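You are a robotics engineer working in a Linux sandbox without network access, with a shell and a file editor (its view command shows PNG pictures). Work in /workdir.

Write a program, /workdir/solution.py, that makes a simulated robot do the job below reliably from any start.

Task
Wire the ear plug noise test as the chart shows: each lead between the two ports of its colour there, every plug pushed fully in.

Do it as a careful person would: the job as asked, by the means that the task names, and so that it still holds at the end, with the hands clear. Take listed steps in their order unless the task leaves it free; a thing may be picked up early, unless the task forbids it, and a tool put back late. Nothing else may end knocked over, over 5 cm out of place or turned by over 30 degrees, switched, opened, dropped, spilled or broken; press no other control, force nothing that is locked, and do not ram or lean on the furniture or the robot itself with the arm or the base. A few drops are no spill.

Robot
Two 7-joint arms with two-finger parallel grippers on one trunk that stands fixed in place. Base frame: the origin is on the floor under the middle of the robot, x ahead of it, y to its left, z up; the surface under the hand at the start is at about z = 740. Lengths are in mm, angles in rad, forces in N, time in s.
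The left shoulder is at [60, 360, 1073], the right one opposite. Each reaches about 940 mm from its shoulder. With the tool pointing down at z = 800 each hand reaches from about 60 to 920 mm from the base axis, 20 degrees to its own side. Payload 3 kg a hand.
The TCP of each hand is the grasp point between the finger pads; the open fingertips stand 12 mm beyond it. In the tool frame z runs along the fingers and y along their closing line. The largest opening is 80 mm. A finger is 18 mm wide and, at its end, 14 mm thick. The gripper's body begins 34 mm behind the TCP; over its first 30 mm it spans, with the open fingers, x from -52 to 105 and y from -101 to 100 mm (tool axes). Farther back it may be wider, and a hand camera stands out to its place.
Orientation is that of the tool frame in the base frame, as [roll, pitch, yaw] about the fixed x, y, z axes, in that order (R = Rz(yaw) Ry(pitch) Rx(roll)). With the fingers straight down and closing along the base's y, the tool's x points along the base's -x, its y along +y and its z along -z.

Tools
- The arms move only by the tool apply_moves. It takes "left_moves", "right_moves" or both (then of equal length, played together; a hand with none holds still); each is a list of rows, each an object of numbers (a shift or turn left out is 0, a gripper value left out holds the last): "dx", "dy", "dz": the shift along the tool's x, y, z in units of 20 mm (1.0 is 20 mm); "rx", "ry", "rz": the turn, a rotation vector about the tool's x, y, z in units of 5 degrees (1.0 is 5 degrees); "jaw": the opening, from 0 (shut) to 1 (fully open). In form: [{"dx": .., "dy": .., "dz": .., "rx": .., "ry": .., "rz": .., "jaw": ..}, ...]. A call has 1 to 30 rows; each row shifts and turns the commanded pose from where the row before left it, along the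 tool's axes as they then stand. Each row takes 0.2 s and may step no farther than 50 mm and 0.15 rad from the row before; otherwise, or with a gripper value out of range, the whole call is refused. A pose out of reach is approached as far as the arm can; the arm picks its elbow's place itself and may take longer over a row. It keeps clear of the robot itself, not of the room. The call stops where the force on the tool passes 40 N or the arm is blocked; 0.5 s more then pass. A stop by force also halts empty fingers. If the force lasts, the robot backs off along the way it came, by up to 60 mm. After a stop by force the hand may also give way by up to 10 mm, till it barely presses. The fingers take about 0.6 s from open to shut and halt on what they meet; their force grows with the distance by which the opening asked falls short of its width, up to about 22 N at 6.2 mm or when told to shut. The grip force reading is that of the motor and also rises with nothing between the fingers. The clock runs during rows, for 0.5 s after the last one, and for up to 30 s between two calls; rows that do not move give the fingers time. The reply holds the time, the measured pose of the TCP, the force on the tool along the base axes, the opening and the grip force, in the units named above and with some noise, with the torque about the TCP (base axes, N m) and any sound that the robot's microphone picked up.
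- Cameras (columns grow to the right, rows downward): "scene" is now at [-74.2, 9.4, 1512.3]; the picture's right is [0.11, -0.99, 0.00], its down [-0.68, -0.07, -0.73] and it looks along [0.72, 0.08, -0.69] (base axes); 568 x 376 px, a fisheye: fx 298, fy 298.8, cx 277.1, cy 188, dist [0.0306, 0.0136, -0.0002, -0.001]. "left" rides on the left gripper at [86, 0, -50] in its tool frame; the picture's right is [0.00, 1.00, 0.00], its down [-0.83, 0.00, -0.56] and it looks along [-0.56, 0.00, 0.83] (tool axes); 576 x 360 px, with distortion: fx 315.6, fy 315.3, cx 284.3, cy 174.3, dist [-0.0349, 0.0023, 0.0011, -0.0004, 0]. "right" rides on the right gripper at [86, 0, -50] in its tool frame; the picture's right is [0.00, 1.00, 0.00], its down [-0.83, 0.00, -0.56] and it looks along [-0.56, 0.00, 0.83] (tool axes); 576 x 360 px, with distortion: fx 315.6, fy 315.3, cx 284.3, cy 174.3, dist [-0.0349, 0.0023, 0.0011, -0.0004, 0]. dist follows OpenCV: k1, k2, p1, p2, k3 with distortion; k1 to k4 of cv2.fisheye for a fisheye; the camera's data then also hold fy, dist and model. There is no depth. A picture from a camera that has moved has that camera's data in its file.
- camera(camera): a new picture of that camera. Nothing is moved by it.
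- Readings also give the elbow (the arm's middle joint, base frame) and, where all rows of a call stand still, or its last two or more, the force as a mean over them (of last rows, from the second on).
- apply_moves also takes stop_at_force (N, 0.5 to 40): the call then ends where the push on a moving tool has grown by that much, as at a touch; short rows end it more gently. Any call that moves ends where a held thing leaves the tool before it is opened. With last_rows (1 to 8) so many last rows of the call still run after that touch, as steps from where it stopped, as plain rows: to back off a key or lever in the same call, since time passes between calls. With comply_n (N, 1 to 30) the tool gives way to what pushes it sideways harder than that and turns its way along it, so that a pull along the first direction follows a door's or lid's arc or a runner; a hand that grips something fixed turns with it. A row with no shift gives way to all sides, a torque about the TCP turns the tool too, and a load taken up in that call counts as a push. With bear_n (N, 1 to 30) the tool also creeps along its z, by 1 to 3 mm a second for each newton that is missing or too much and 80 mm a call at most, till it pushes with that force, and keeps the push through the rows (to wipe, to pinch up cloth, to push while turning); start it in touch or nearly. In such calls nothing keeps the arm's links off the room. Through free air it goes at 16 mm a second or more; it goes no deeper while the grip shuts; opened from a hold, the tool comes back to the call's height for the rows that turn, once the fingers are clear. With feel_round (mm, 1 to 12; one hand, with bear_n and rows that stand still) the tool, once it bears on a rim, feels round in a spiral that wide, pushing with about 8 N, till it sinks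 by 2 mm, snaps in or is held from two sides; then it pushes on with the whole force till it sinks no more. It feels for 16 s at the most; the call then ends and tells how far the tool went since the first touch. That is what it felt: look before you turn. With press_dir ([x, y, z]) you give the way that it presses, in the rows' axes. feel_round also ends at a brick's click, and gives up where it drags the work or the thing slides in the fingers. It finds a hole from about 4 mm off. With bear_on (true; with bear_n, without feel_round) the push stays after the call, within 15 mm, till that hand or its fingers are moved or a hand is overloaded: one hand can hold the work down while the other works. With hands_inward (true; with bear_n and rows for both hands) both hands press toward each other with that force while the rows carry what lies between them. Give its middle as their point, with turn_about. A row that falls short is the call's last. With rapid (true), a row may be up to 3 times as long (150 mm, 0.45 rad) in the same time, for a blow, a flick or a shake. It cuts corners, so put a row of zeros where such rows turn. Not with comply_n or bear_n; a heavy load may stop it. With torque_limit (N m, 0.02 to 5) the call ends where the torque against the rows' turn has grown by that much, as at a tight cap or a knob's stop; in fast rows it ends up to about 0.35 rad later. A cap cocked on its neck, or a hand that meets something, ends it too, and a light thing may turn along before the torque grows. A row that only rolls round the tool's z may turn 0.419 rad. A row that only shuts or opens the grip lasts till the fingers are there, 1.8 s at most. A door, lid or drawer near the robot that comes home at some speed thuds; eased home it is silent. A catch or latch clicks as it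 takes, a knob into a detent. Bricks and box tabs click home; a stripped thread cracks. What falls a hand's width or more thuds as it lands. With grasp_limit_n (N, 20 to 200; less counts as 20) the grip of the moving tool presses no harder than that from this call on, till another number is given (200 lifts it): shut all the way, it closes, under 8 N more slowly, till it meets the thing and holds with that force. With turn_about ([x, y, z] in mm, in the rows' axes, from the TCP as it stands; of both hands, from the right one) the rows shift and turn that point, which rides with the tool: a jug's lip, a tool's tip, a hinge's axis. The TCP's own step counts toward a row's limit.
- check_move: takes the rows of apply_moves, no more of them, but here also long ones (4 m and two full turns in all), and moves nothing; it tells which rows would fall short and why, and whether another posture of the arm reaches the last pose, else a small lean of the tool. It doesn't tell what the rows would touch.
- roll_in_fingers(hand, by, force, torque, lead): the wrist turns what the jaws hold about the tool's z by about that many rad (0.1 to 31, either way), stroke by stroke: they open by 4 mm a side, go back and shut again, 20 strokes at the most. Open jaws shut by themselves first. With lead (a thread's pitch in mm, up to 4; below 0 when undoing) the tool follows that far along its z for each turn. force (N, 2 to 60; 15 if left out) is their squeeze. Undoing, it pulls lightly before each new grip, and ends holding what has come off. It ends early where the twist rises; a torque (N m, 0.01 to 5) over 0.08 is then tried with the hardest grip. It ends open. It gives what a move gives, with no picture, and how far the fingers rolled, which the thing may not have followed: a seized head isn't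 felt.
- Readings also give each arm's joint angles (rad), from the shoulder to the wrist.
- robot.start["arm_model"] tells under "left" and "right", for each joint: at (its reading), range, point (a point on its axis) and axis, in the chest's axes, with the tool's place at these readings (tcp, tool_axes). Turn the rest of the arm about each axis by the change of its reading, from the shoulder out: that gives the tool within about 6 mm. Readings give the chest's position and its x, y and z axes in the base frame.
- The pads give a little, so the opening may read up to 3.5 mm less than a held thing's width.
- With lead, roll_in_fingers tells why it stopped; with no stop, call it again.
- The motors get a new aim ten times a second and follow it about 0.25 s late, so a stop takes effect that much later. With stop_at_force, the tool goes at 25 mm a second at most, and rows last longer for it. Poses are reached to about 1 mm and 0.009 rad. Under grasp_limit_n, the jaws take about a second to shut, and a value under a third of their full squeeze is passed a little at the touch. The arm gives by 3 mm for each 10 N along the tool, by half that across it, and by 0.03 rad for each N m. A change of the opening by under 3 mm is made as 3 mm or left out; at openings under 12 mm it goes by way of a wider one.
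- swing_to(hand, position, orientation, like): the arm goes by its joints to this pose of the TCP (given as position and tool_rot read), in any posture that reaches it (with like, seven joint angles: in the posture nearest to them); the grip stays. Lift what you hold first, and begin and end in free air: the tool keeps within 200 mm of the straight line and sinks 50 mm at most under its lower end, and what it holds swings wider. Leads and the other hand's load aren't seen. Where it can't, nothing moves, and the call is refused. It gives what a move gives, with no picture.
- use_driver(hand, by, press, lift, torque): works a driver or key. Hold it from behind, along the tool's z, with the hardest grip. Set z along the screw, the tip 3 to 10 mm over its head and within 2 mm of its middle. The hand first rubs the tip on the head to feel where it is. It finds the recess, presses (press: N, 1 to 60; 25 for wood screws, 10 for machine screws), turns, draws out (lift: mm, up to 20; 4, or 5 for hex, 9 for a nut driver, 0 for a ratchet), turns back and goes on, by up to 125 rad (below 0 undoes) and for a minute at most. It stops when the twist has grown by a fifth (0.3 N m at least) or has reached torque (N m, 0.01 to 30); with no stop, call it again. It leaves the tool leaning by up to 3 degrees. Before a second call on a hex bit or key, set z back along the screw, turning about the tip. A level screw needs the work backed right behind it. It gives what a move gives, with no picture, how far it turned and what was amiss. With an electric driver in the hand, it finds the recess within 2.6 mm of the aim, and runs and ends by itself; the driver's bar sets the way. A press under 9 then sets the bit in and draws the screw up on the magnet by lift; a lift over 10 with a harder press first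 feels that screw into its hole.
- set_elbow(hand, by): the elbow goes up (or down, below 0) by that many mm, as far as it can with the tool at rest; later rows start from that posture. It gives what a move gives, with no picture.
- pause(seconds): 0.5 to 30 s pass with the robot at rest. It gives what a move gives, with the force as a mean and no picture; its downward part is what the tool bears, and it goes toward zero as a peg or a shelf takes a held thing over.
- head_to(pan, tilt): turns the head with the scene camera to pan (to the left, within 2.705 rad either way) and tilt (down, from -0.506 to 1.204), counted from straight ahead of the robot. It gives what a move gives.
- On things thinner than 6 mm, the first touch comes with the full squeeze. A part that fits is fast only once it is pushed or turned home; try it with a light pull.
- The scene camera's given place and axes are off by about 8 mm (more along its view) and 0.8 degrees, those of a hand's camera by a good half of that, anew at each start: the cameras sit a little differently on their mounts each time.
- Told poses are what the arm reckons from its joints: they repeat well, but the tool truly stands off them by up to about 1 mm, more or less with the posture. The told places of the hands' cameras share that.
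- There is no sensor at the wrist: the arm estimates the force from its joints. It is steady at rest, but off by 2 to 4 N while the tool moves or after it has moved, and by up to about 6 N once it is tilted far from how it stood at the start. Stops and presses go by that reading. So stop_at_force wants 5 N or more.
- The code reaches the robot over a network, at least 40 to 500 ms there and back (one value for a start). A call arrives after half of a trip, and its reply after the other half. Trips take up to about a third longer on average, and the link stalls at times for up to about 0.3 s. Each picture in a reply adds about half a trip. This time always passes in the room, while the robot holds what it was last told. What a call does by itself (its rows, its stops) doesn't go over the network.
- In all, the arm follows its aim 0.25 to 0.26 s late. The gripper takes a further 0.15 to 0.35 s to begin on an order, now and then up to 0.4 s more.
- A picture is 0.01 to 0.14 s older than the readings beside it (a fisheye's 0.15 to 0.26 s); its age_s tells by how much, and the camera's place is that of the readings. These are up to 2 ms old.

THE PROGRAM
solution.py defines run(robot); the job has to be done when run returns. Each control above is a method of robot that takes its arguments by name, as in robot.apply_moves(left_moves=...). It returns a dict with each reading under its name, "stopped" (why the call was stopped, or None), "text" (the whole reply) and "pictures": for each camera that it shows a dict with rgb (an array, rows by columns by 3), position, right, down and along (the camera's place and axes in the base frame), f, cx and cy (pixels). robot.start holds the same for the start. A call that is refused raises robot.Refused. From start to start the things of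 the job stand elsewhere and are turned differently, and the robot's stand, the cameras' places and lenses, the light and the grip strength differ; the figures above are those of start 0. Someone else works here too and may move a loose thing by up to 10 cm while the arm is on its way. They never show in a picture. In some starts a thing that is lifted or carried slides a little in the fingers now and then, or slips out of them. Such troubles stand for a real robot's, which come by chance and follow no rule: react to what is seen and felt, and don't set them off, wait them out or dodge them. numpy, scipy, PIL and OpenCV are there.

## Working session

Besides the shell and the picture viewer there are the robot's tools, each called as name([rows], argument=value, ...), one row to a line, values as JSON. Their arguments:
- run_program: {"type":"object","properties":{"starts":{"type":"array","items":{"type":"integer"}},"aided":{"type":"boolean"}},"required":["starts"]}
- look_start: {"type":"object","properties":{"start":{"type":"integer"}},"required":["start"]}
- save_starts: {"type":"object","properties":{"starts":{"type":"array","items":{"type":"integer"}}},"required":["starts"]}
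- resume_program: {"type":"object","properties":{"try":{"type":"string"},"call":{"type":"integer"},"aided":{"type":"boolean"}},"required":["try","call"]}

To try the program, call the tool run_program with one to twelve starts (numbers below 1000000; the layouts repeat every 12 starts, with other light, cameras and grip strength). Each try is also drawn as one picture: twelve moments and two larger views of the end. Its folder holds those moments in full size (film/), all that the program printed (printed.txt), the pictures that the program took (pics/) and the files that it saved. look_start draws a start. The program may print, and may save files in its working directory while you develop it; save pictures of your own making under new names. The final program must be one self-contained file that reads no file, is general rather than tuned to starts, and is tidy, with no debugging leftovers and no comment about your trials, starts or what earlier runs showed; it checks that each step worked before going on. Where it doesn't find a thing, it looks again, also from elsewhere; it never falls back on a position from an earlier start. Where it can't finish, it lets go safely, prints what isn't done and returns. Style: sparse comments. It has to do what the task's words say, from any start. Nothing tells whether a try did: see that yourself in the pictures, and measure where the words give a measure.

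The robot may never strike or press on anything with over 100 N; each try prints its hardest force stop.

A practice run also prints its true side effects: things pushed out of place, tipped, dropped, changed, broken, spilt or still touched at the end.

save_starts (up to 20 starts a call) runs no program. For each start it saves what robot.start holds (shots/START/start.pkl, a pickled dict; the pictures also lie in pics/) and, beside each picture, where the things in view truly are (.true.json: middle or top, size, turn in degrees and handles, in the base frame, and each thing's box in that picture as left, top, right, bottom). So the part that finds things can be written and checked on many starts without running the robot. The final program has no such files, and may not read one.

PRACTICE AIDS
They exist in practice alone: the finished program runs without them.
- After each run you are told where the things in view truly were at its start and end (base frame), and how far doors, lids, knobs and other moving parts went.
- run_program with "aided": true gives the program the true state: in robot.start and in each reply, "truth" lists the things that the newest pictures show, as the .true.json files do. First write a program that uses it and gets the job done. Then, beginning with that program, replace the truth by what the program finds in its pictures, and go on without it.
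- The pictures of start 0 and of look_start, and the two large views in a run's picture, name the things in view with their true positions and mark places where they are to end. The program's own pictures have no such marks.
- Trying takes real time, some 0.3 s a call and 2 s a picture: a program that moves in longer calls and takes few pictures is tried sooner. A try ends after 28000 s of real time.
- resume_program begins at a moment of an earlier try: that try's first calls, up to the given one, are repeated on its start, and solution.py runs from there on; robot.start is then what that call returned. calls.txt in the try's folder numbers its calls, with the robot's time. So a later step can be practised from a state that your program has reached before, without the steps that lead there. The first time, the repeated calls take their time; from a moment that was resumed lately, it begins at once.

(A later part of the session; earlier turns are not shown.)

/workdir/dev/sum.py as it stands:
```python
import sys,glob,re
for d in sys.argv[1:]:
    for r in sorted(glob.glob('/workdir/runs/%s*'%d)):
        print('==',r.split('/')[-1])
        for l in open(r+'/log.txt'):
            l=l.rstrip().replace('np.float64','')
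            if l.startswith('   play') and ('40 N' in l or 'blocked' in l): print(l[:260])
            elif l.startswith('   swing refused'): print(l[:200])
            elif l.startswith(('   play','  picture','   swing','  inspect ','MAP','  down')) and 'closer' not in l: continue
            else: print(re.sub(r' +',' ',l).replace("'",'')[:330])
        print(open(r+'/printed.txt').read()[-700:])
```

View /tmp/m.png

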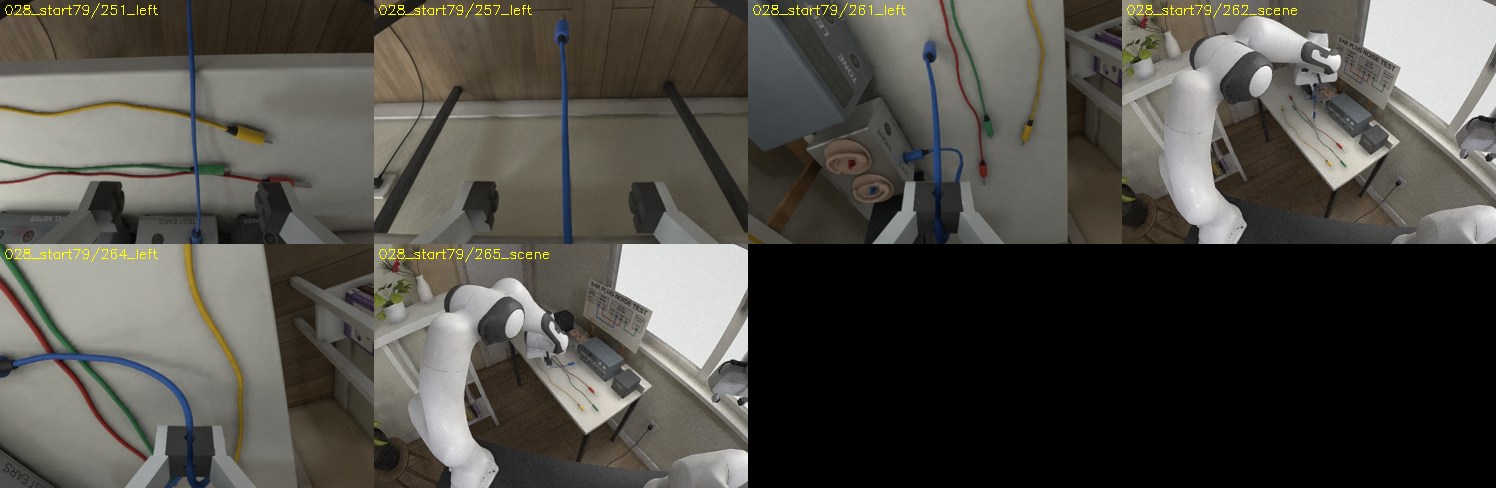

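```bash
cd /workdir; python3 dev/build.py; cp -r src old/src_029
```

```text
1773 lines
```

run_program(starts=[72,85,86,87,88,89,90,91,92,93,94,95])

```text
start 72: the program ran to its end; ended at 1201 s after 646 calls; force stops 2, the hardest at 44 N; side effects: none; picture: runs/029_start72/film.png
truly, at the start (base frame, mm): yellow lead middle [608.0, 286.0, 743.0]; blue lead middle [584.0, 113.0, 743.0]; blue plug middle [767.0, 268.0, 747.0], turned 130.0 degrees; blue plug middle [404.0, -45.0, 747.0], turned -49.0 degrees; red lead middle [714.0, 208.0, 743.0]; red plug middle [886.0, 375.0, 747.0], turned 134.0 degrees; red plug middle [542.0, 40.0, 747.0], turned -45.0 degrees; green lead middle [570.0, 220.0, 743.0]; green plug middle [738.0, 376.0, 746.0], turned -47.0 degrees; green plug middle [400.0, 65.0, 746.0], turned 132.0 degrees; wiring chart middle [771.0, -35.0, 934.0], turned -136.0 degrees; level meter middle [638.0, 5.0, 799.0], turned -135.0 degrees; battery pack middle [511.0, -115.0, 784.0], turned -138.0 degrees; test ear block middle [788.0, 146.0, 787.0], turned -135.0 degrees
truly, at the end (base frame, mm): yellow lead middle [668.0, 270.0, 765.0]; yellow plug middle [843.0, 289.0, 780.0], turned -133.0 degrees; yellow plug middle [646.0, 106.0, 780.0], turned -147.0 degrees; blue lead middle [607.0, 221.0, 762.0]; blue plug middle [770.0, 205.0, 780.0], turned -135.0 degrees; blue plug middle [615.0, 63.0, 780.0], turned -135.0 degrees; red lead middle [587.0, 194.0, 763.0]; red plug middle [728.0, 163.0, 780.0], turned 45.0 degrees; red plug middle [578.0, 27.0, 780.0], turned 44.0 degrees; green lead middle [416.0, 49.0, 769.0]; green plug middle [464.0, -72.0, 779.0], turned 46.0 degrees; green plug middle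 [534.0, -3.0, 780.0], turned 45.0 degrees; battery pack middle [515.0, -121.0, 784.0], turned -135.0 degrees; level meter middle [638.0, 4.0, 799.0], turned -135.0 degrees; wiring chart middle [771.0, -35.0, 934.0], turned -136.0 degrees
Setback: the green plug has slipped in the fingers
All eight plugs are seated.

start 85: the program ran to its end; ended at 1375 s after 641 calls; force stops 2, the hardest at 46 N; side effects: none; picture: runs/029_start85/film.png
truly, at the start (base frame, mm): yellow lead middle [709.0, 293.0, 743.0]; yellow plug middle [827.0, 492.0, 746.0], turned -24.0 degrees; yellow plug middle [597.0, 91.0, 746.0], turned -31.0 degrees; blue lead middle [603.0, 169.0, 744.0]; blue plug middle [814.0, 282.0, 747.0], turned -67.0 degrees; blue plug middle [410.0, 28.0, 747.0], turned 128.0 degrees; red lead middle [702.0, 249.0, 744.0]; red plug middle [889.0, 399.0, 747.0], turned 126.0 degrees; red plug middle [537.0, 76.0, 747.0], turned -38.0 degrees; green lead middle [604.0, 272.0, 743.0]; green plug middle [721.0, 462.0, 746.0], turned 159.0 degrees; green plug middle [444.0, 109.0, 746.0], turned 125.0 degrees; wiring chart middle [752.0, -48.0, 934.0], turned -134.0 degrees; battery pack middle [527.0, -82.0, 784.0], turned -139.0 degrees; level meter middle [674.0, 41.0, 799.0], turned -135.0 degrees
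truly, at the end (base frame, mm): yellow lead middle [700.0, 291.0, 761.0]; yellow plug middle [873.0, 319.0, 780.0], turned -134.0 degrees; yellow plug middle [682.0, 143.0, 780.0], turned 45.0 degrees; blue lead middle [639.0, 251.0, 762.0]; blue plug middle [796.0, 231.0, 780.0], turned -136.0 degrees; blue plug middle [651.0, 100.0, 780.0], turned 44.0 degrees; red lead middle [616.0, 226.0, 765.0]; red plug middle [753.0, 188.0, 780.0], turned 45.0 degrees; red plug middle [614.0, 63.0, 780.0], turned 45.0 degrees; green lead middle [493.0, 93.0, 761.0]; green plug middle [490.0, -47.0, 780.0], turned -134.0 degrees; green plug middle [570.0, 34.0, 780.0], turned 180.0 degrees; battery pack middle [539.0, -97.0, 784.0], turned -135.0 degrees; level meter middle [674.0, 40.0, 799.0], turned -135.0 degrees; wiring chart middle [752.0, -48.0, 934.0], turned -134.0 degrees
Setback: the blue plug has slipped in the fingers
Setback: the yellow plug has slipped in the fingers
All eight plugs are seated.

start 86: the program ran to its end; ended at 950 s after 559 calls; force stops 2, the hardest at 40 N; side effects: none; picture: runs/029_start86/film.png
truly, at the start (base frame, mm): yellow lead middle [641.0, 246.0, 743.0]; yellow plug middle [818.0, 395.0, 746.0], turned -41.0 degrees; yellow plug middle [466.0, 95.0, 746.0], turned -40.0 degrees; blue lead middle [639.0, 127.0, 744.0]; blue plug middle [828.0, 273.0, 747.0], turned 130.0 degrees; blue plug middle [459.0, -28.0, 747.0], turned -47.0 degrees; red lead middle [725.0, 227.0, 743.0]; red plug middle [890.0, 401.0, 747.0], turned 137.0 degrees; red plug middle [563.0, 50.0, 747.0], turned -45.0 degrees; green lead middle [553.0, 197.0, 744.0]; green plug middle [735.0, 338.0, 746.0], turned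 -53.0 degrees; green plug middle [376.0, 50.0, 746.0], turned 129.0 degrees; battery pack middle [561.0, -117.0, 784.0], turned -124.0 degrees; level meter middle [697.0, 9.0, 799.0], turned -134.0 degrees
truly, at the end (base frame, mm): yellow lead middle [734.0, 266.0, 769.0]; yellow plug middle [908.0, 283.0, 780.0], turned 33.0 degrees; yellow plug middle [713.0, 103.0, 780.0], turned 49.0 degrees; blue lead middle [667.0, 208.0, 764.0]; blue plug middle [842.0, 207.0, 780.0], turned -135.0 degrees; blue plug middle [682.0, 61.0, 780.0], turned -135.0 degrees; red lead middle [646.0, 184.0, 758.0]; red plug middle [800.0, 164.0, 780.0], turned 44.0 degrees; red plug middle [646.0, 24.0, 780.0], turned 45.0 degrees; green lead middle [469.0, -13.0, 760.0]; green plug middle [526.0, -82.0, 780.0], turned -132.0 degrees; green plug middle [601.0, -6.0, 780.0], turned -141.0 degrees; battery pack middle [576.0, -131.0, 784.0], turned -135.0 degrees; level meter middle [705.0, 0.0, 799.0], turned -135.0 degrees; wiring chart middle [844.0, -23.0, 934.0], turned -135.0 degrees
All eight plugs are seated.

start 87: the program ran to its end; ended at 1226 s after 632 calls; force stops 3, the hardest at 40 N; side effects: none; picture: runs/029_start87/film.png
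truly, at the start (base frame, mm): yellow lead middle [638.0, 269.0, 743.0]; yellow plug middle [800.0, 435.0, 746.0], turned -41.0 degrees; yellow plug middle [475.0, 103.0, 746.0], turned 131.0 degrees; blue lead middle [618.0, 67.0, 743.0]; blue plug middle [787.0, 237.0, 747.0], turned 135.0 degrees; blue plug middle [450.0, -104.0, 747.0], turned -44.0 degrees; red lead middle [631.0, 188.0, 743.0]; red plug middle [795.0, 363.0, 747.0], turned 135.0 degrees; red plug middle [467.0, 12.0, 747.0], turned -40.0 degrees; green lead middle [548.0, 144.0, 743.0]; green plug middle [710.0, 308.0, 746.0], turned -44.0 degrees; green plug middle [385.0, -18.0, 746.0], turned 134.0 degrees; battery pack middle [544.0, -162.0, 784.0], turned -135.0 degrees; level meter middle [664.0, -25.0, 799.0], turned -141.0 degrees; wiring chart middle [808.0, -58.0, 934.0], turned -135.0 degrees
truly, at the end (base frame, mm): yellow lead middle [692.0, 227.0, 760.0]; yellow plug middle [866.0, 242.0, 780.0], turned -134.0 degrees; yellow plug middle [679.0, 68.0, 780.0], turned -136.0 degrees; blue lead middle [647.0, 187.0, 764.0]; blue plug middle [800.0, 164.0, 780.0], turned -135.0 degrees; blue plug middle [648.0, 26.0, 780.0], turned -135.0 degrees; red lead middle [587.0, 147.0, 754.0]; red plug middle [742.0, 139.0, 775.0], turned -110.0 degrees; red plug middle [611.0, -11.0, 780.0], turned -139.0 degrees; green lead middle [437.0, -47.0, 763.0]; green plug middle [494.0, -113.0, 780.0], turned -130.0 degrees; green plug middle [567.0, -41.0, 780.0], turned 50.0 degrees; test ear block middle [817.0, 104.0, 787.0], turned -135.0 degrees; tone speaker middle [911.0, 197.0, 816.0], turned -135.0 degrees; wiring chart middle [808.0, -58.0, 934.0], turned -135.0 degrees; level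 meter middle [671.0, -34.0, 799.0], turned -135.0 degrees
Setback: the red lead is not in the fingers
Setback: the red lead is not in the fingers
Setback: the red lead is not in the fingers
Setback: the red lead is not in the fingers
Not done: no plug is seated in test ears RIGHT

start 88: the program ran to its end; ended at 1107 s after 680 calls; force stops 1, the hardest at 40 N; side effects: none; picture: runs/029_start88/film.png
truly, at the start (base frame, mm): yellow lead middle [621.0, 268.0, 743.0]; yellow plug middle [804.0, 410.0, 746.0], turned -49.0 degrees; yellow plug middle [438.0, 125.0, 746.0], turned 123.0 degrees; blue lead middle [673.0, 108.0, 743.0]; blue plug middle [842.0, 278.0, 747.0], turned 135.0 degrees; blue plug middle [506.0, -64.0, 747.0], turned -44.0 degrees; red lead middle [645.0, 159.0, 743.0]; red plug middle [817.0, 326.0, 747.0], turned 132.0 degrees; red plug middle [473.0, -9.0, 747.0], turned -42.0 degrees; green lead middle [566.0, 159.0, 743.0]; green plug middle [733.0, 317.0, 746.0], turned -46.0 degrees; battery pack middle [579.0, -126.0, 784.0], turned -135.0 degrees; level meter middle [693.0, 16.0, 799.0], turned -141.0 degrees; wiring chart middle [883.0, 10.0, 934.0], turned -134.0 degrees
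truly, at the end (base frame, mm): yellow lead middle [729.0, 263.0, 759.0]; yellow plug middle [904.0, 280.0, 780.0], turned -129.0 degrees; yellow plug middle [715.0, 104.0, 780.0], turned 52.0 degrees; blue lead middle [699.0, 233.0, 764.0]; blue plug middle [837.0, 201.0, 780.0], turned -136.0 degrees; blue plug middle [683.0, 62.0, 780.0], turned -134.0 degrees; red lead middle [629.0, 183.0, 757.0]; red plug middle [794.0, 159.0, 780.0], turned 42.0 degrees; red plug middle [638.0, 34.0, 780.0], turned -140.0 degrees; green lead middle [477.0, -26.0, 761.0]; green plug middle [530.0, -78.0, 779.0], turned -125.0 degrees; green plug middle [603.0, -5.0, 780.0], turned 48.0 degrees; level meter middle [707.0, 2.0, 799.0], turned -135.0 degrees; test ear block middle [855.0, 141.0, 787.0], turned -135.0 degrees; battery pack middle [580.0, -127.0, 784.0], turned -135.0 degrees; wiring chart middle [883.0, 10.0, 934.0], turned -134.0 degrees
Not done: no plug is seated in level meter RIGHT

start 89: the program ran to its end; ended at 826 s after 480 calls; force stops 0; side effects: none; picture: runs/029_start89/film.png
truly, at the start (base frame, mm): yellow lead middle [578.0, 261.0, 743.0]; yellow plug middle [754.0, 411.0, 746.0], turned -51.0 degrees; yellow plug middle [416.0, 95.0, 746.0], turned 134.0 degrees; blue lead middle [620.0, 146.0, 743.0]; blue plug middle [792.0, 312.0, 747.0], turned 134.0 degrees; blue plug middle [448.0, -23.0, 747.0], turned -45.0 degrees; red lead middle [550.0, 137.0, 743.0]; red plug middle [715.0, 312.0, 747.0], turned 133.0 degrees; red plug middle [386.0, -37.0, 747.0], turned -20.0 degrees; green lead middle [466.0, 190.0, 743.0]; green plug middle [617.0, 363.0, 746.0], turned -41.0 degrees; green plug middle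 [318.0, 14.0, 746.0], turned 140.0 degrees; battery pack middle [497.0, -120.0, 784.0], turned -130.0 degrees; level meter middle [638.0, 5.0, 799.0], turned -135.0 degrees; wiring chart middle [775.0, -24.0, 934.0], turned -135.0 degrees
truly, at the end (base frame, mm): yellow lead middle [669.0, 271.0, 762.0]; yellow plug middle [843.0, 289.0, 780.0], turned -126.0 degrees; yellow plug middle [647.0, 107.0, 780.0], turned -144.0 degrees; blue lead middle [599.0, 213.0, 758.0]; blue plug middle [766.0, 200.0, 780.0], turned -135.0 degrees; blue plug middle [616.0, 64.0, 780.0], turned -135.0 degrees; red lead middle [562.0, 179.0, 759.0]; red plug middle [722.0, 158.0, 780.0], turned 42.0 degrees; red plug middle [579.0, 28.0, 780.0], turned -136.0 degrees; green lead middle [401.0, -12.0, 762.0]; green plug middle [456.0, -81.0, 780.0], turned -140.0 degrees; green plug middle [535.0, -2.0, 780.0], turned -142.0 degrees; battery pack middle [506.0, -131.0, 784.0], turned -135.0 degrees; level meter middle [639.0, 5.0, 799.0], turned -135.0 degrees; wiring chart middle [775.0, -24.0, 934.0], turned -135.0 degrees
All eight plugs are seated.

start 90: the program ran to its end; ended at 1656 s after 790 calls; force stops 3, the hardest at 49 N; side effects: none; picture: runs/029_start90/film.png
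truly, at the start (base frame, mm): yellow lead middle [681.0, 269.0, 743.0]; yellow plug middle [832.0, 445.0, 746.0], turned -42.0 degrees; yellow plug middle [533.0, 91.0, 746.0], turned 135.0 degrees; blue lead middle [684.0, 117.0, 743.0]; blue plug middle [850.0, 290.0, 747.0], turned 126.0 degrees; blue plug middle [518.0, -56.0, 748.0], turned -34.0 degrees; red lead middle [658.0, 167.0, 743.0]; red plug middle [834.0, 329.0, 747.0], turned 130.0 degrees; red plug middle [482.0, 4.0, 747.0], turned -37.0 degrees; green lead middle [615.0, 154.0, 747.0]; green plug middle [642.0, 99.0, 746.0], turned -55.0 degrees; green plug middle [467.0, 33.0, 746.0], turned -40.0 degrees; battery pack middle [579.0, -127.0, 784.0], turned -135.0 degrees; level meter middle [709.0, 5.0, 799.0], turned -135.0 degrees; wiring chart middle [844.0, -23.0, 934.0], turned -135.0 degrees
truly, at the end (base frame, mm): yellow lead middle [749.0, 206.0, 777.0]; yellow plug middle [915.0, 290.0, 780.0], turned 48.0 degrees; yellow plug middle [721.0, 110.0, 780.0], turned -135.0 degrees; blue lead middle [705.0, 179.0, 770.0]; blue plug middle [841.0, 206.0, 780.0], turned -135.0 degrees; blue plug middle [690.0, 68.0, 780.0], turned -136.0 degrees; red lead middle [639.0, 183.0, 756.0]; red plug middle [799.0, 163.0, 780.0], turned -133.0 degrees; red plug middle [653.0, 31.0, 780.0], turned 52.0 degrees; green lead middle [591.0, 55.0, 778.0]; green plug middle [532.0, -74.0, 780.0], turned -142.0 degrees; green plug middle [611.0, 4.0, 779.0], turned 34.0 degrees; tone speaker middle [960.0, 246.0, 816.0], turned -135.0 degrees; test ear block middle [859.0, 145.0, 787.0], turned -135.0 degrees; wiring chart middle [844.0, -23.0, 934.0], turned -135.0 degrees; level meter middle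 [713.0, 8.0, 799.0], turned -135.0 degrees
Setback: the green lead is not in the fingers
Setback: the green plug has slipped in the fingers
Setback: the green lead is not in the fingers
Setback: the yellow plug has slipped in the fingers
All eight plugs are seated.

start 91: the program ran to its end; ended at 1677 s after 965 calls; force stops 2, the hardest at 46 N; side effects: none; picture: runs/029_start91/film.png
truly, at the start (base frame, mm): yellow lead middle [585.0, 152.0, 743.0]; yellow plug middle [754.0, 311.0, 746.0], turned -44.0 degrees; yellow plug middle [416.0, -7.0, 746.0], turned 129.0 degrees; blue lead middle [634.0, 41.0, 743.0]; blue plug middle [808.0, 206.0, 747.0], turned 133.0 degrees; blue plug middle [462.0, -127.0, 747.0], turned -46.0 degrees; red lead middle [689.0, 122.0, 743.0]; red plug middle [857.0, 294.0, 747.0], turned 134.0 degrees; red plug middle [522.0, -49.0, 747.0], turned -41.0 degrees; green lead middle [595.0, 86.0, 743.0]; green plug middle [761.0, 244.0, 746.0], turned -46.0 degrees; green plug middle [427.0, -71.0, 746.0], turned 133.0 degrees; battery pack middle [559.0, -191.0, 784.0], turned -144.0 degrees; level meter middle [709.0, -65.0, 799.0], turned -135.0 degrees; wiring chart middle [844.0, -94.0, 934.0], turned -135.0 degrees
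truly, at the end (base frame, mm): yellow lead middle [742.0, 197.0, 764.0]; yellow plug middle [920.0, 225.0, 780.0], turned -134.0 degrees; yellow plug middle [718.0, 36.0, 780.0], turned 46.0 degrees; blue lead middle [674.0, 140.0, 761.0]; blue plug middle [844.0, 137.0, 780.0], turned -135.0 degrees; blue plug middle [686.0, -5.0, 780.0], turned 45.0 degrees; red lead middle [645.0, 118.0, 762.0]; red plug middle [802.0, 95.0, 780.0], turned -139.0 degrees; red plug middle [649.0, -42.0, 780.0], turned -134.0 degrees; green lead middle [472.0, -90.0, 760.0]; green plug middle [522.0, -155.0, 779.0], turned -133.0 degrees; green plug middle [606.0, -72.0, 780.0], turned -147.0 degrees; battery pack middle [573.0, -205.0, 784.0], turned -135.0 degrees; level meter middle [710.0, -66.0, 799.0], turned -135.0 degrees; wiring chart middle [844.0, -94.0, 934.0], turned -135.0 degrees
Setback: the blue plug missed the level meter LEFT socket
Setback: the blue lead is not in the fingers
Setback: the fingers met something above the table
Setback: the blue plug missed the level meter LEFT socket
Setback: the green plug missed the battery pack POWER socket
All eight plugs are seated.

start 92: the program ran to its end; ended at 1449 s after 997 calls; force stops 7, the hardest at 44 N; side effects: none; picture: runs/029_start92/film.png
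truly, at the start (base frame, mm): yellow lead middle [622.0, 189.0, 743.0]; yellow plug middle [782.0, 357.0, 746.0], turned -41.0 degrees; yellow plug middle [462.0, 21.0, 746.0], turned 132.0 degrees; blue lead middle [645.0, 61.0, 743.0]; blue plug middle [822.0, 223.0, 747.0], turned 132.0 degrees; blue plug middle [470.0, -103.0, 747.0], turned -47.0 degrees; red lead middle [746.0, 122.0, 743.0]; red plug middle [905.0, 302.0, 747.0], turned 137.0 degrees; red plug middle [588.0, -59.0, 747.0], turned -38.0 degrees; green lead middle [666.0, 171.0, 743.0]; green plug middle [828.0, 334.0, 746.0], turned -44.0 degrees; green plug middle [504.0, 9.0, 746.0], turned 134.0 degrees; battery pack middle [568.0, -201.0, 784.0], turned -143.0 degrees; wiring chart middle [844.0, -94.0, 934.0], turned -135.0 degrees; level meter middle [709.0, -65.0, 799.0], turned -135.0 degrees
truly, at the end (base frame, mm): yellow lead middle [733.0, 199.0, 760.0]; yellow plug middle [718.0, 37.0, 780.0], turned 45.0 degrees; blue lead middle [670.0, 146.0, 757.0]; blue plug middle [687.0, -6.0, 780.0], turned -137.0 degrees; red lead middle [626.0, 99.0, 758.0]; red plug middle [790.0, 84.0, 780.0], turned -135.0 degrees; red plug middle [650.0, -43.0, 780.0], turned 47.0 degrees; green lead middle [495.0, -20.0, 774.0]; green plug middle [522.0, -157.0, 779.0], turned -127.0 degrees; green plug middle [606.0, -72.0, 779.0], turned -165.0 degrees; level meter middle [710.0, -65.0, 799.0], turned -135.0 degrees; battery pack middle [571.0, -206.0, 784.0], turned -135.0 degrees; wiring chart middle [844.0, -94.0, 934.0], turned -135.0 degrees; test ear block middle [850.0, 66.0, 787.0], turned -135.0 degrees; tone speaker middle [948.0, 164.0, 816.0], turned -135.0 degrees
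Not done: no plug is seated in speaker INPUT

start 93: the program ran to its end; ended at 1152 s after 595 calls; force stops 0; side effects: none; picture: runs/029_start93/film.png
truly, at the start (base frame, mm): yellow lead middle [492.0, 218.0, 743.0]; yellow plug middle [656.0, 381.0, 746.0], turned -42.0 degrees; yellow plug middle [327.0, 55.0, 746.0], turned 130.0 degrees; blue lead middle [583.0, 110.0, 743.0]; blue plug middle [765.0, 266.0, 747.0], turned 130.0 degrees; blue plug middle [403.0, -49.0, 747.0], turned -48.0 degrees; red lead middle [544.0, 129.0, 743.0]; red plug middle [722.0, 290.0, 747.0], turned 130.0 degrees; red plug middle [366.0, -31.0, 747.0], turned -45.0 degrees; green lead middle [597.0, 246.0, 743.0]; green plug middle [752.0, 416.0, 746.0], turned -42.0 degrees; green plug middle [442.0, 77.0, 746.0], turned 137.0 degrees; battery pack middle [490.0, -106.0, 784.0], turned -135.0 degrees; level meter middle [620.0, 20.0, 799.0], turned -138.0 degrees; wiring chart middle [755.0, -35.0, 934.0], turned -135.0 degrees; test ear block middle [788.0, 146.0, 787.0], turned -135.0 degrees
truly, at the end (base frame, mm): yellow lead middle [668.0, 268.0, 762.0]; yellow plug middle [843.0, 290.0, 780.0], turned -136.0 degrees; yellow plug middle [643.0, 103.0, 780.0], turned -136.0 degrees; blue lead middle [604.0, 218.0, 758.0]; blue plug middle [770.0, 206.0, 780.0], turned -133.0 degrees; blue plug middle [612.0, 61.0, 780.0], turned -137.0 degrees; red lead middle [558.0, 171.0, 759.0]; red plug middle [728.0, 163.0, 780.0], turned -135.0 degrees; red plug middle [575.0, 24.0, 780.0], turned -135.0 degrees; green lead middle [402.0, 15.0, 767.0]; green plug middle [457.0, -80.0, 780.0], turned -133.0 degrees; green plug middle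 [531.0, -5.0, 779.0], turned -147.0 degrees; battery pack middle [507.0, -129.0, 784.0], turned -135.0 degrees; level meter middle [635.0, 1.0, 799.0], turned -135.0 degrees; wiring chart middle [755.0, -35.0, 934.0], turned -135.0 degrees
Setback: the red plug has slipped in the fingers
All eight plugs are seated.

start 94: the program ran to its end; ended at 1036 s after 557 calls; force stops 4, the hardest at 40 N; side effects: none; picture: runs/029_start94/film.png
truly, at the start (base frame, mm): yellow lead middle [678.0, 253.0, 743.0]; yellow plug middle [871.0, 381.0, 746.0], turned -55.0 degrees; yellow plug middle [485.0, 124.0, 746.0], turned 119.0 degrees; blue lead middle [655.0, 104.0, 743.0]; blue plug middle [812.0, 285.0, 747.0], turned 139.0 degrees; blue plug middle [499.0, -79.0, 747.0], turned -40.0 degrees; red lead middle [599.0, 118.0, 743.0]; red plug middle [772.0, 284.0, 747.0], turned 129.0 degrees; red plug middle [438.0, -60.0, 747.0], turned -42.0 degrees; green lead middle [543.0, 181.0, 743.0]; green plug middle [720.0, 327.0, 746.0], turned -50.0 degrees; green plug middle [365.0, 35.0, 746.0], turned 129.0 degrees; battery pack middle [548.0, -151.0, 784.0], turned -135.0 degrees; wiring chart middle [808.0, -58.0, 934.0], turned -135.0 degrees; level meter middle [665.0, -8.0, 799.0], turned -130.0 degrees
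truly, at the end (base frame, mm): yellow lead middle [709.0, 227.0, 763.0]; yellow plug middle [892.0, 267.0, 780.0], turned -135.0 degrees; yellow plug middle [690.0, 79.0, 780.0], turned -137.0 degrees; blue lead middle [673.0, 206.0, 760.0]; blue plug middle [811.0, 175.0, 780.0], turned 45.0 degrees; blue plug middle [659.0, 37.0, 780.0], turned 45.0 degrees; red lead middle [621.0, 158.0, 761.0]; red plug middle [769.0, 133.0, 780.0], turned -134.0 degrees; red plug middle [621.0, 1.0, 780.0], turned -136.0 degrees; green lead middle [446.0, -37.0, 760.0]; green plug middle [502.0, -105.0, 779.0], turned -127.0 degrees; green plug middle [578.0, -30.0, 780.0], turned 85.0 degrees; battery pack middle [552.0, -155.0, 784.0], turned -135.0 degrees; level meter middle [682.0, -23.0, 799.0], turned -135.0 degrees; wiring chart middle [808.0, -58.0, 934.0], turned -135.0 degrees
All eight plugs are seated.

start 95: the program ran to its end; ended at 1015 s after 491 calls; force stops 3, the hardest at 40 N; side effects: none; picture: runs/029_start95/film.png
truly, at the start (base frame, mm): yellow lead middle [684.0, 219.0, 743.0]; yellow plug middle [861.0, 370.0, 746.0], turned -46.0 degrees; yellow plug middle [508.0, 68.0, 746.0], turned 125.0 degrees; blue lead middle [639.0, 38.0, 743.0]; blue plug middle [839.0, 170.0, 747.0], turned -60.0 degrees; blue plug middle [453.0, -113.0, 747.0], turned 132.0 degrees; red lead middle [727.0, 147.0, 743.0]; red plug middle [913.0, 299.0, 747.0], turned 125.0 degrees; red plug middle [542.0, -6.0, 747.0], turned -34.0 degrees; green lead middle [581.0, 96.0, 743.0]; green plug middle [755.0, 246.0, 746.0], turned -49.0 degrees; green plug middle [407.0, -53.0, 746.0], turned 130.0 degrees; battery pack middle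 [558.0, -183.0, 784.0], turned -133.0 degrees; level meter middle [697.0, -52.0, 799.0], turned -129.0 degrees; wiring chart middle [854.0, -87.0, 934.0], turned -135.0 degrees; test ear block middle [839.0, 87.0, 787.0], turned -139.0 degrees
truly, at the end (base frame, mm): yellow lead middle [739.0, 201.0, 765.0]; yellow plug middle [914.0, 218.0, 780.0], turned -138.0 degrees; yellow plug middle [719.0, 37.0, 780.0], turned -139.0 degrees; blue lead middle [680.0, 153.0, 762.0]; blue plug middle [836.0, 130.0, 780.0], turned -135.0 degrees; blue plug middle [688.0, -5.0, 780.0], turned -134.0 degrees; red lead middle [645.0, 118.0, 764.0]; red plug middle [794.0, 87.0, 780.0], turned 46.0 degrees; red plug middle [651.0, -42.0, 780.0], turned 45.0 degrees; green lead middle [478.0, -99.0, 761.0]; green plug middle [525.0, -153.0, 780.0], turned -132.0 degrees; green plug middle [607.0, -72.0, 780.0], turned -137.0 degrees; battery pack middle [575.0, -203.0, 784.0], turned -135.0 degrees; level meter middle [711.0, -65.0, 799.0], turned -135.0 degrees; wiring chart middle [854.0, -87.0, 934.0], turned -135.0 degrees
All eight plugs are seated.
```

```bash
cd /workdir; python3 dev/sum.py 029_start87 | grep -v "ring off\|push back\|shut in" | cut -c1-230 | sed -n 12,130p
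```

```text
 test ears [780.4 143.4 780.5] -48.4
 level meter [632.3 4.4 780.5] -45.0
 battery pack [ 504.9 -123. 780.4] -44.4
 speaker [875. 232.8 780.5] -45.4
limits (array([-329., 47.]), array([481., 237.]))
options [(r, 279, 147, 46, 0, 0), (r, -179, 122, -133, 0, 0), (y, 341, 196, 46, 0, 0), (y, -118, 182, -134, 0, 0), (g, -269, 157, -135, 0, 0), (g, 189, 167, 46, 0, 0), (b, 186, 62, 48, 0, 0), (b, -273, 50, -135, 0, 0)]
 lay blue at (53, 93, -1)
 pinch 126.0 62.0 deg -17 tilt 16 open 57 over 36 fwd True cost 4.2
options [(r, 279, 147, 47, 1, 0), (r, -179, 123, -133, 1, 0), (y, 341, 196, 45, 1, 0), (y, -118, 182, -134, 1, 0), (g, 189, 166, 45, 1, 0), (g, -269, 155, -136, 1, 0), (b, -251, 58, -104, 0, 0), (b, 36, 83, -57, 0, 0)]
 grip blue -247.0 62.0 -76 skew 29 tilt 31 behind 21 -> level meter LEFT back 0
 held [-1.1 1.1 -0. ] 0.70
 held [-0.7 0.9 0.6] 0.70
 poke 0 0 depth 8.0 side 0.2 up -0.4
 push [-6.8 0.4 0. ] None F [-8.2 -0.1 0.8]
 pushed level meter LEFT slid -10.8 short 4.2
 inspect closer level meter LEFT [5.5 0.5 0. ] 0.68 False
 inspect closer level meter LEFT [5.5 0.5 0. ] 0.68 False
 press in level meter LEFT [5.5 0.5 0. ]
 push [-0.6 -0.1 -0.2] snap F [-13.1 -2.6 3.1]
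 pushed level meter LEFT snap slid -4.6 short 0.0
options [(r, 279, 151, 47, 1, 0), (r, -181, 132, -135, 1, 0), (y, 341, 196, 46, 1, 0), (y, -119, 182, -134, 1, 0), (g, 190, 166, 45, 1, 0), (g, -270, 156, -134, 1, 0), (b, 34, 88, -82, 0, 0)]
 grip blue 40.0 98.0 -81 skew 0 tilt 31 behind 27 -> test ears LEFT back 0
 held [ 2.8 0.7 -0.3] 0.64
 poke 0 0 depth 2.6 side 0.2 up 0.5
 again depth 9.5 False F [-0.9 -0.5 -0.5]
 push [ 0.7 0.3 -1.1] snap F [-10. -2.6 -1.1]
 pushed test ears LEFT snap slid -3.3 short 0.0
options [(r, 279, 151, 47, 0, 0), (r, -181, 132, -136, 0, 0), (y, 341, 196, 46, 0, 0), (y, -119, 182, -134, 0, 0), (g, -269, 156, -135, 0, 0), (g, 189, 166, 45, 0, 0)]
 lay red at (-91, 123, -88) regrip
 pinch -177.0 132.0 deg -134 tilt 0 open 22 over -20 fwd True cost 0.0
 regrip: off [0.3 0.2 0.5]
 grip red -83.0 132.0 -88 skew 46 tilt 31 behind 27 -> level meter RIGHT back 0
 held [5.6 0.5 0.7] 0.77
 poke 0 0 depth 7.5 side -0.4 up -0.1
 push [ 0.4 0.1 -0.5] snap F [-11.1 -0.2 -0.7]
 pushed level meter RIGHT snap slid -3.6 short 0.0
options [(r, 272, 149, 39, 0, 0), (y, 341, 196, 46, 0, 0), (y, -118, 182, -134, 0, 0), (g, 189, 167, 41, 0, 0), (g, -270, 156, -135, 0, 0)]
 grip red 260.0 151.0 38 skew 0 tilt 24 behind 27 -> test ears RIGHT back 0
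 held [-7.9 1. 2.3] 0.57
 held [-6.9 0.9 2.4] 0.57
 held [-8.2 1. 2.2] 0.57
 poke 0 0 depth 6.4 side 0.1 up -1.3
 pushed test ears RIGHT slid -20.3 short 0.0
 inspect closer test ears RIGHT [19. -5. 5.] 0.69 False
 inspect closer test ears RIGHT [18.5 -3. 2. ] 0.69 False
 press in test ears RIGHT [18.5 -3. 2. ]
 pushed test ears RIGHT slid -22.9 short 0.0
 inspect closer test ears RIGHT [19.5 -3.5 2. ] 0.70 False
 inspect closer test ears RIGHT [19.5 -1.5 0. ] 0.68 False
 press in test ears RIGHT [19.5 -1.5 0. ]
SETBACK the red lead is not in the fingers
 inspect closer test ears RIGHT [20.5 -3.5 2. ] 0.69 False
 inspect closer test ears RIGHT [20.5 0. -2. ] 0.67 False
 press in test ears RIGHT [20.5 0. -2. ]
SETBACK the red lead is not in the fingers
 inspect closer test ears RIGHT [21. -3. 2.] 0.69 False
 inspect closer test ears RIGHT [21.5 0.5 -4. ] 0.67 False
 press in test ears RIGHT [21.5 0.5 -4. ]
SETBACK the red lead is not in the fingers
 inspect closer test ears RIGHT [21. -3. 2.] 0.69 False
 inspect closer test ears RIGHT [21. 0. -2.] 0.67 False
 press in test ears RIGHT [21. 0. -2.]
SETBACK the red lead is not in the fingers
 inspect closer test ears RIGHT [21.5 -3. 2. ] 0.69 False
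 inspect closer test ears RIGHT [22. 1. -4.] 0.67 False
options [(y, -118, 182, -132, 0, 0), (y, 341, 196, 46, 0, 0), (g, -270, 156, -134, 0, 0), (g, 189, 167, 45, 0, 0)]
 grip green -260.0 156.0 -135 skew 0 tilt 31 behind 27 -> level meter POWER back 0
 held [0.9 1. 0.1] 0.62
 held [-0.5 1.4 -0. ] 0.60
 held [-0.8 0.4 0.6] 0.63
 poke 0 0 depth 3.8 side -0.2 up -0.3
 again depth 5.7 False F [-0.9 1.1 0.2]
 push [ 1. -0.1 -0.1] snap F [-10. 0.3 -1.1]
 pushed level meter POWER snap slid -3.0 short 0.0
 inspect closer test ears RIGHT [21. -3. 2.] 0.69 False
 inspect closer test ears RIGHT [21.5 0.5 -4. ] 0.67 False
options [(y, 341, 197, 46, 0, 0), (y, -118, 182, -133, 0, 0), (g, 184, 169, 47, 0, 0)]
 lay green at (61, 101, -19) regrip
 pinch 180.0 170.0 deg 47 tilt 0 open 19 over -20 fwd True cost 1.7
 regrip: off [0. 0.5 0.4]
 grip green 55.0 112.0 -19 skew -66 tilt 31 behind 27 -> battery pack POWER back 0
 held [-1.4 1.7 2.2] 0.69
 held [-1.3 1.5 1.5] 0.68
 poke 0 0 depth 3.2 side -0.0 up -0.7
 again depth 3.7 True F [-0.6 -0.1 0.3]
 poke 0 2 depth 2.0 side -0.0 up -1.3
 again depth 4.2 False F [-1.4 -0.5 0. ]
 push [-0.6 0.2 -0.8] snap F [-16.3 0.7 5.1]
 pushed battery pack POWER snap slid -4.6 short 0.0
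 inspect closer test ears RIGHT [21. -3. 2.] 0.69 False
 inspect closer test ears RIGHT [21. 0. -2.] 0.67 False
options [(y, -127, 232, -144, 0, 0), (y, 331, 199, 45, 0, 0)]
 grip yellow -118.0 230.0 -143 skew 0 tilt 31 behind 27 -> level meter TONE back 0
 held [ 0.5 1.1 -0.5] 0.69
 held [ 1.2 1. -0.1] 0.71
 poke 0 0 depth 6.3 side 0.3 up -0.3
 push [ 1.5 -0.1 0.1] snap F [-10.2 -0.3 0.8]
 pushed level meter TONE snap slid -2.5 short 0.0
 inspect closer test ears RIGHT [21. -3. 2.] 0.69 False
 inspect closer test ears RIGHT [20.5 -0.5 -2. ] 0.68 False
options [(y, 324, 196, 28, 0, 0)]
 grip yellow 312.0 200.0 29 skew 0 tilt 31 behind 27 -> speaker INPUT back 0
 held [-4.8 0.9 0.3] 0.68
 poke 0 0 depth 6.0 side 0.0 up -0.1
 again depth 8.4 False F [-1.4 -0.7 -1.2]
 push [-0.3 0.4 -0.1] snap F [-11.1 -2.3 1.2]
 pushed speaker INPUT snap slid -4.3 short 1.1
 inspect closer test ears RIGHT [20.5 -3. 2. ] 0.68 False
 inspect closer test ears RIGHT [21. 0. -2.] 0.67 False
options []
 inspect closer speaker INPUT [-2. 0. 0.] 0.61 False
 inspect closer test ears LEFT [-4. -2.5 4. ] 0.70 False
 inspect closer test ears RIGHT [20.5 -3. 2. ] 0.69 False
 inspect closer test ears RIGHT [21. -0.5 -2. ] 0.68 False
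 inspect closer level meter TONE [-3. 0. 0.] 0.68 False
 inspect closer level meter LEFT [-1.5 0. 0. ] 0.61 False
 inspect closer level meter RIGHT [-2. 0. 0.] 0.70 False
 inspect closer level meter POWER [-3. 0.5 0. ] 0.62 False
 inspect closer battery pack POWER [-3. 0.5 0. ] 0.56 False
```

```bash
cd /workdir; python3 dev/sum.py 029_start88 | grep -v "ring off\|push back\|shut in" | cut -c1-200 | sed -n 12,150p
```

```text
 speaker [915.8 271.9 780.8] -40.6
limits (array([-332., 38.]), array([414., 239.]))
options [(r, 218, 107, 44, 0, 0), (r, -242, 103, -136, 0, 0), (y, 275, 177, 38, 0, 0), (y, -182, 224, -142, 0, 0), (g, -299, 163, -137, 0, 0), (g, 160, 159, 44, 0, 0), (b, -256, 41, -135, 0, 0), (b, 2
 lay blue at (-91, 78, -89)
 pinch -166.0 45.0 deg -61 tilt 24 open 80 over 68 fwd True cost 6.5
options [(r, 217, 107, 46, 1, 0), (r, -242, 103, -135, 1, 0), (y, 274, 177, 39, 1, 0), (y, -182, 223, -143, 1, 0), (g, 160, 157, 44, 1, 0), (g, -299, 162, -137, 1, 0), (b, -42, 79, -3, 0, 0), (b, 148,
 grip blue 145.0 90.0 -38 skew 0 tilt 31 behind 27 -> test ears LEFT back 0
   play 1 {} [771.  257.5 754.9] F [ 0.4 -1.2  1.3] op 13.6 q [-0.2  0.9  0.4  1.7  0.4  0.1 -1.1]  stopped in row 1 (left hand): the force on the tool passed its limit at 40 N (the readings are from 
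 held [-0.5 2. 0.5] 0.72
 poke 0 0 depth 7.8 side -0.5 up -0.3
 push [ 0.5 0.6 -0.6] snap F [-9.9 -2.8 0.2]
 pushed test ears LEFT snap slid -3.5 short 0.0
options [(r, 217, 107, 44, 1, 0), (r, -241, 103, -135, 1, 0), (y, 275, 177, 37, 1, 0), (y, -182, 224, -143, 1, 0), (g, -299, 162, -135, 1, 0), (g, 160, 156, 44, 1, 0), (b, -42, 79, -2, 0, 0)]
 grip blue -44.0 84.0 -31 skew -29 tilt 31 behind 21 -> level meter LEFT back 0
 held [1. 2.3 1.7] 0.62
 poke 0 0 depth -2.3 side 0.5 up -0.9
 again depth 3.9 False F [-1.1 -1.9 -2.4]
 pushed level meter LEFT slid -20.7 short 2.0
 inspect closer level meter LEFT [11.5 0. 0. ] 0.66 False
 inspect closer level meter LEFT [11.5 0. 0. ] 0.68 False
 press in level meter LEFT [11.5 0. 0. ]
 pushed level meter LEFT slid -9.4 short 0.0
 inspect closer level meter LEFT [3.5 0. 0. ] 0.59 False
 inspect closer level meter LEFT [5. 1.5 0. ] 0.62 False
 press in level meter LEFT [5. 1.5 0. ]
 push [-2. 0.2 -0.4] snap F [-18.5 -7.7 5.2]
 pushed level meter LEFT snap slid -6.0 short 0.0
options [(r, 218, 106, 46, 0, 0), (r, -242, 104, -135, 0, 0), (y, 275, 176, 38, 0, 0), (y, -182, 224, -143, 0, 0), (g, -299, 162, -136, 0, 0), (g, 162, 156, 44, 0, 0)]
 grip red 206.0 110.0 45 skew 0 tilt 31 behind 27 -> test ears RIGHT back 0
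 held [-2.2 2.5 1. ] 0.63
 held [-1.7 1.8 1.4] 0.72
 poke 0 0 depth 1.1 side -0.0 up -0.3
 again depth 7.5 False F [ 0.2 -0.5 -2.6]
 push [-0.2 0.6 0.2] snap F [-12.9 -4. 1.1]
 pushed test ears RIGHT snap slid -4.2 short 0.0
options [(r, -249, 95, -111, 0, 0), (y, 274, 176, 38, 0, 0), (y, -182, 224, -142, 0, 0), (g, -299, 162, -136, 1, 0), (g, 162, 157, 44, 1, 0)]
 grip red -241.0 98.0 -111 skew 0 tilt 31 behind 27 -> level meter RIGHT back 0
 held [-0.4 1.9 1.6] 0.77
 poke 0 0 depth 7.5 side 0.3 up -1.5
 pushed level meter RIGHT slid -18.4 short 0.0
 inspect closer level meter RIGHT [13. 1. 0.] 0.70 False
 inspect closer level meter RIGHT [13. 1. 0.] 0.69 False
 press in level meter RIGHT [13. 1. 0.]
 pushed level meter RIGHT slid -16.9 short 0.0
 inspect closer level meter RIGHT [11.5 -0.5 0. ] 0.69 False
 inspect closer level meter RIGHT [13. 2. 0.] 0.69 False
 press in level meter RIGHT [13. 2. 0.]
 pushed level meter RIGHT slid -17.8 short 0.0
 inspect closer level meter RIGHT [12.5 0.5 0. ] 0.69 False
 inspect closer level meter RIGHT [13.5 2. 0. ] 0.69 False
 press in level meter RIGHT [13.5 2. 0. ]
 pushed level meter RIGHT slid -17.1 short 0.0
 inspect closer level meter RIGHT [11.5 0.5 0. ] 0.69 False
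 inspect closer level meter RIGHT [12.5 2. 0. ] 0.69 False
 press in level meter RIGHT [12.5 2. 0. ]
 pushed level meter RIGHT slid -15.8 short 0.0
 inspect closer test ears RIGHT [-1.5 -1. 0. ] 0.68 False
 inspect closer level meter LEFT [-1.5 0.5 0. ] 0.58 False
 inspect closer level meter RIGHT [11.5 1. 0. ] 0.69 False
 inspect closer level meter RIGHT [12.5 2. 0. ] 0.69 False
 press in level meter RIGHT [12.5 2. 0. ]
 pushed level meter RIGHT slid -17.3 short 0.0
 inspect closer level meter RIGHT [11.5 1.5 0. ] 0.69 False
 inspect closer level meter RIGHT [12. 1. 0.] 0.69 False
options [(y, 274, 176, 37, 0, 0), (y, -182, 224, -142, 0, 0), (g, -299, 163, -137, 0, 0), (g, 162, 157, 42, 0, 0)]
 grip green -291.0 161.0 -137 skew 0 tilt 31 behind 27 -> level meter POWER back 0
 held [-3.4 2.1 0.8] 0.77
 held [-2.8 1.5 1. ] 0.74
 held [-3.2 2.3 1.1] 0.78
 poke 0 0 depth 2.0 side -0.1 up -0.5
 again depth 3.6 True F [ 0.7 -1.3 0.7]
 poke 0 2 depth 1.6 side 0.2 up -0.6
 again depth 3.8 False F [-0.5 -1.1 -0.7]
 push [-0.8 0. -0.9] snap F [-13.8 -1.4 2.2]
 pushed level meter POWER snap slid -4.8 short 0.0
 inspect closer level meter RIGHT [11.5 0.5 2. ] 0.68 False
 inspect closer level meter RIGHT [11.5 1. 0. ] 0.69 False
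options [(y, 275, 177, 38, 0, 0), (y, -181, 224, -143, 0, 0), (g, 153, 158, 46, 0, 0)]
 lay green at (115, 148, 4) regrip
 pinch 165.0 161.0 deg 46 tilt 0 open 19 over -35 fwd True cost 2.8
 regrip: off [-0.3 -0.6 0.1]
 grip green 106.0 156.0 4 skew -42 tilt 31 behind 27 -> battery pack POWER back 0
 held [-1.4 1.8 2.7] 0.68
 held [-0.7 2.9 3.4] 0.76
 held [-1.6 2. 3.3] 0.63
 poke 0 0 depth -2.9 side 0.2 up 0.7
 again depth 0.7 False F [-6.2 -2.4 2.8]
 push [-6.8 0.1 -2.5] None F [-27.7 -2.3 3.8]
 push [-6. 0. -2.6] None F [-32.2 -3.2 0.5]
 push [ 1. -0.2 0.2] snap F [-23.8 -1.3 -3.4]
 pushed battery pack POWER snap slid -3.0 short 0.0
 inspect closer level meter RIGHT [11.5 0.5 0. ] 0.69 False
 inspect closer level meter RIGHT [12.5 2. 0. ] 0.69 False
options [(y, 275, 177, 38, 0, 0), (y, -182, 224, -141, 0, 0)]
 grip yellow -175.0 223.0 -140 skew 0 tilt 31 behind 27 -> level meter TONE back 0
 held [-3. 2.6 1.7] 0.73
 held [-2.5 2.2 1.8] 0.76
 poke 0 0 depth 3.0 side 0.3 up -1.2
 again depth 6.2 False F [-0.1 -1.6 -0.4]
 push [-5.3 0.4 0. ] None F [-23.9 -6. 3.2]
 push [-0.2 0. 0.7] snap F [-19. -3.5 3.3]
 pushed level meter TONE snap slid -4.2 short 0.0
 inspect closer level meter RIGHT [12. 1. 0.] 0.69 False
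 inspect closer level meter RIGHT [12.5 2.5 0. ] 0.69 False
options [(y, 276, 174, 9, 0, 0)]
 grip yellow 267.0 182.0 8 skew 0 tilt 31 behind 27 -> speaker INPUT back 0
 held [-5.5 2. 2. ] 0.74
 held [-5.5 2. 1.6] 0.74
 held [-5.7 2. 2.1] 0.76
 poke 0 0 depth 0.4 side 0.0 up -0.7
 again depth 5.9 False F [-5.1 -3. 1.4]
 push [-6.2 1. -0.2] None F [-26.1 -8.6 3.2]
 push [-1.4 1. 0.1] None F [-22.2 -6.7 3.2]
 push [2.7 1. 0.3] snap F [-21.9 -3.5 2.3]
 pushed speaker INPUT snap slid -1.3 short 0.0
 inspect closer level meter RIGHT [12. 1. 0.] 0.69 False
 inspect closer level meter RIGHT [12. 1. 0.] 0.69 False
options []
 inspect closer speaker INPUT [-3. -1. -4.] 0.66 False
 inspect closer test ears LEFT [-2.5 0. -2. ] 0.68 False
 inspect closer test ears RIGHT [-2. 0. 0.] 0.68 False
 inspect closer level meter TONE [-2.5 0. 2. ] 0.67 False
 inspect closer level meter LEFT [-0.5 1. 2. ] 0.58 False
 inspect closer level meter RIGHT [12. 0.5 0. ] 0.69 False
 inspect closer level meter RIGHT [12.5 1.5 0. ] 0.69 False
 inspect closer level meter POWER [-3.5 0.5 0. ] 0.65 False
 inspect closer battery pack POWER [-2. 2. -2.] 0.56 False
options []
 inspect closer level meter RIGHT [12. 0. 0.] 0.69 False
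 inspect closer level meter RIGHT [12.5 1.5 0. ] 0.69 False
options []
Not done: no plug is seated in level meter RIGHT
```

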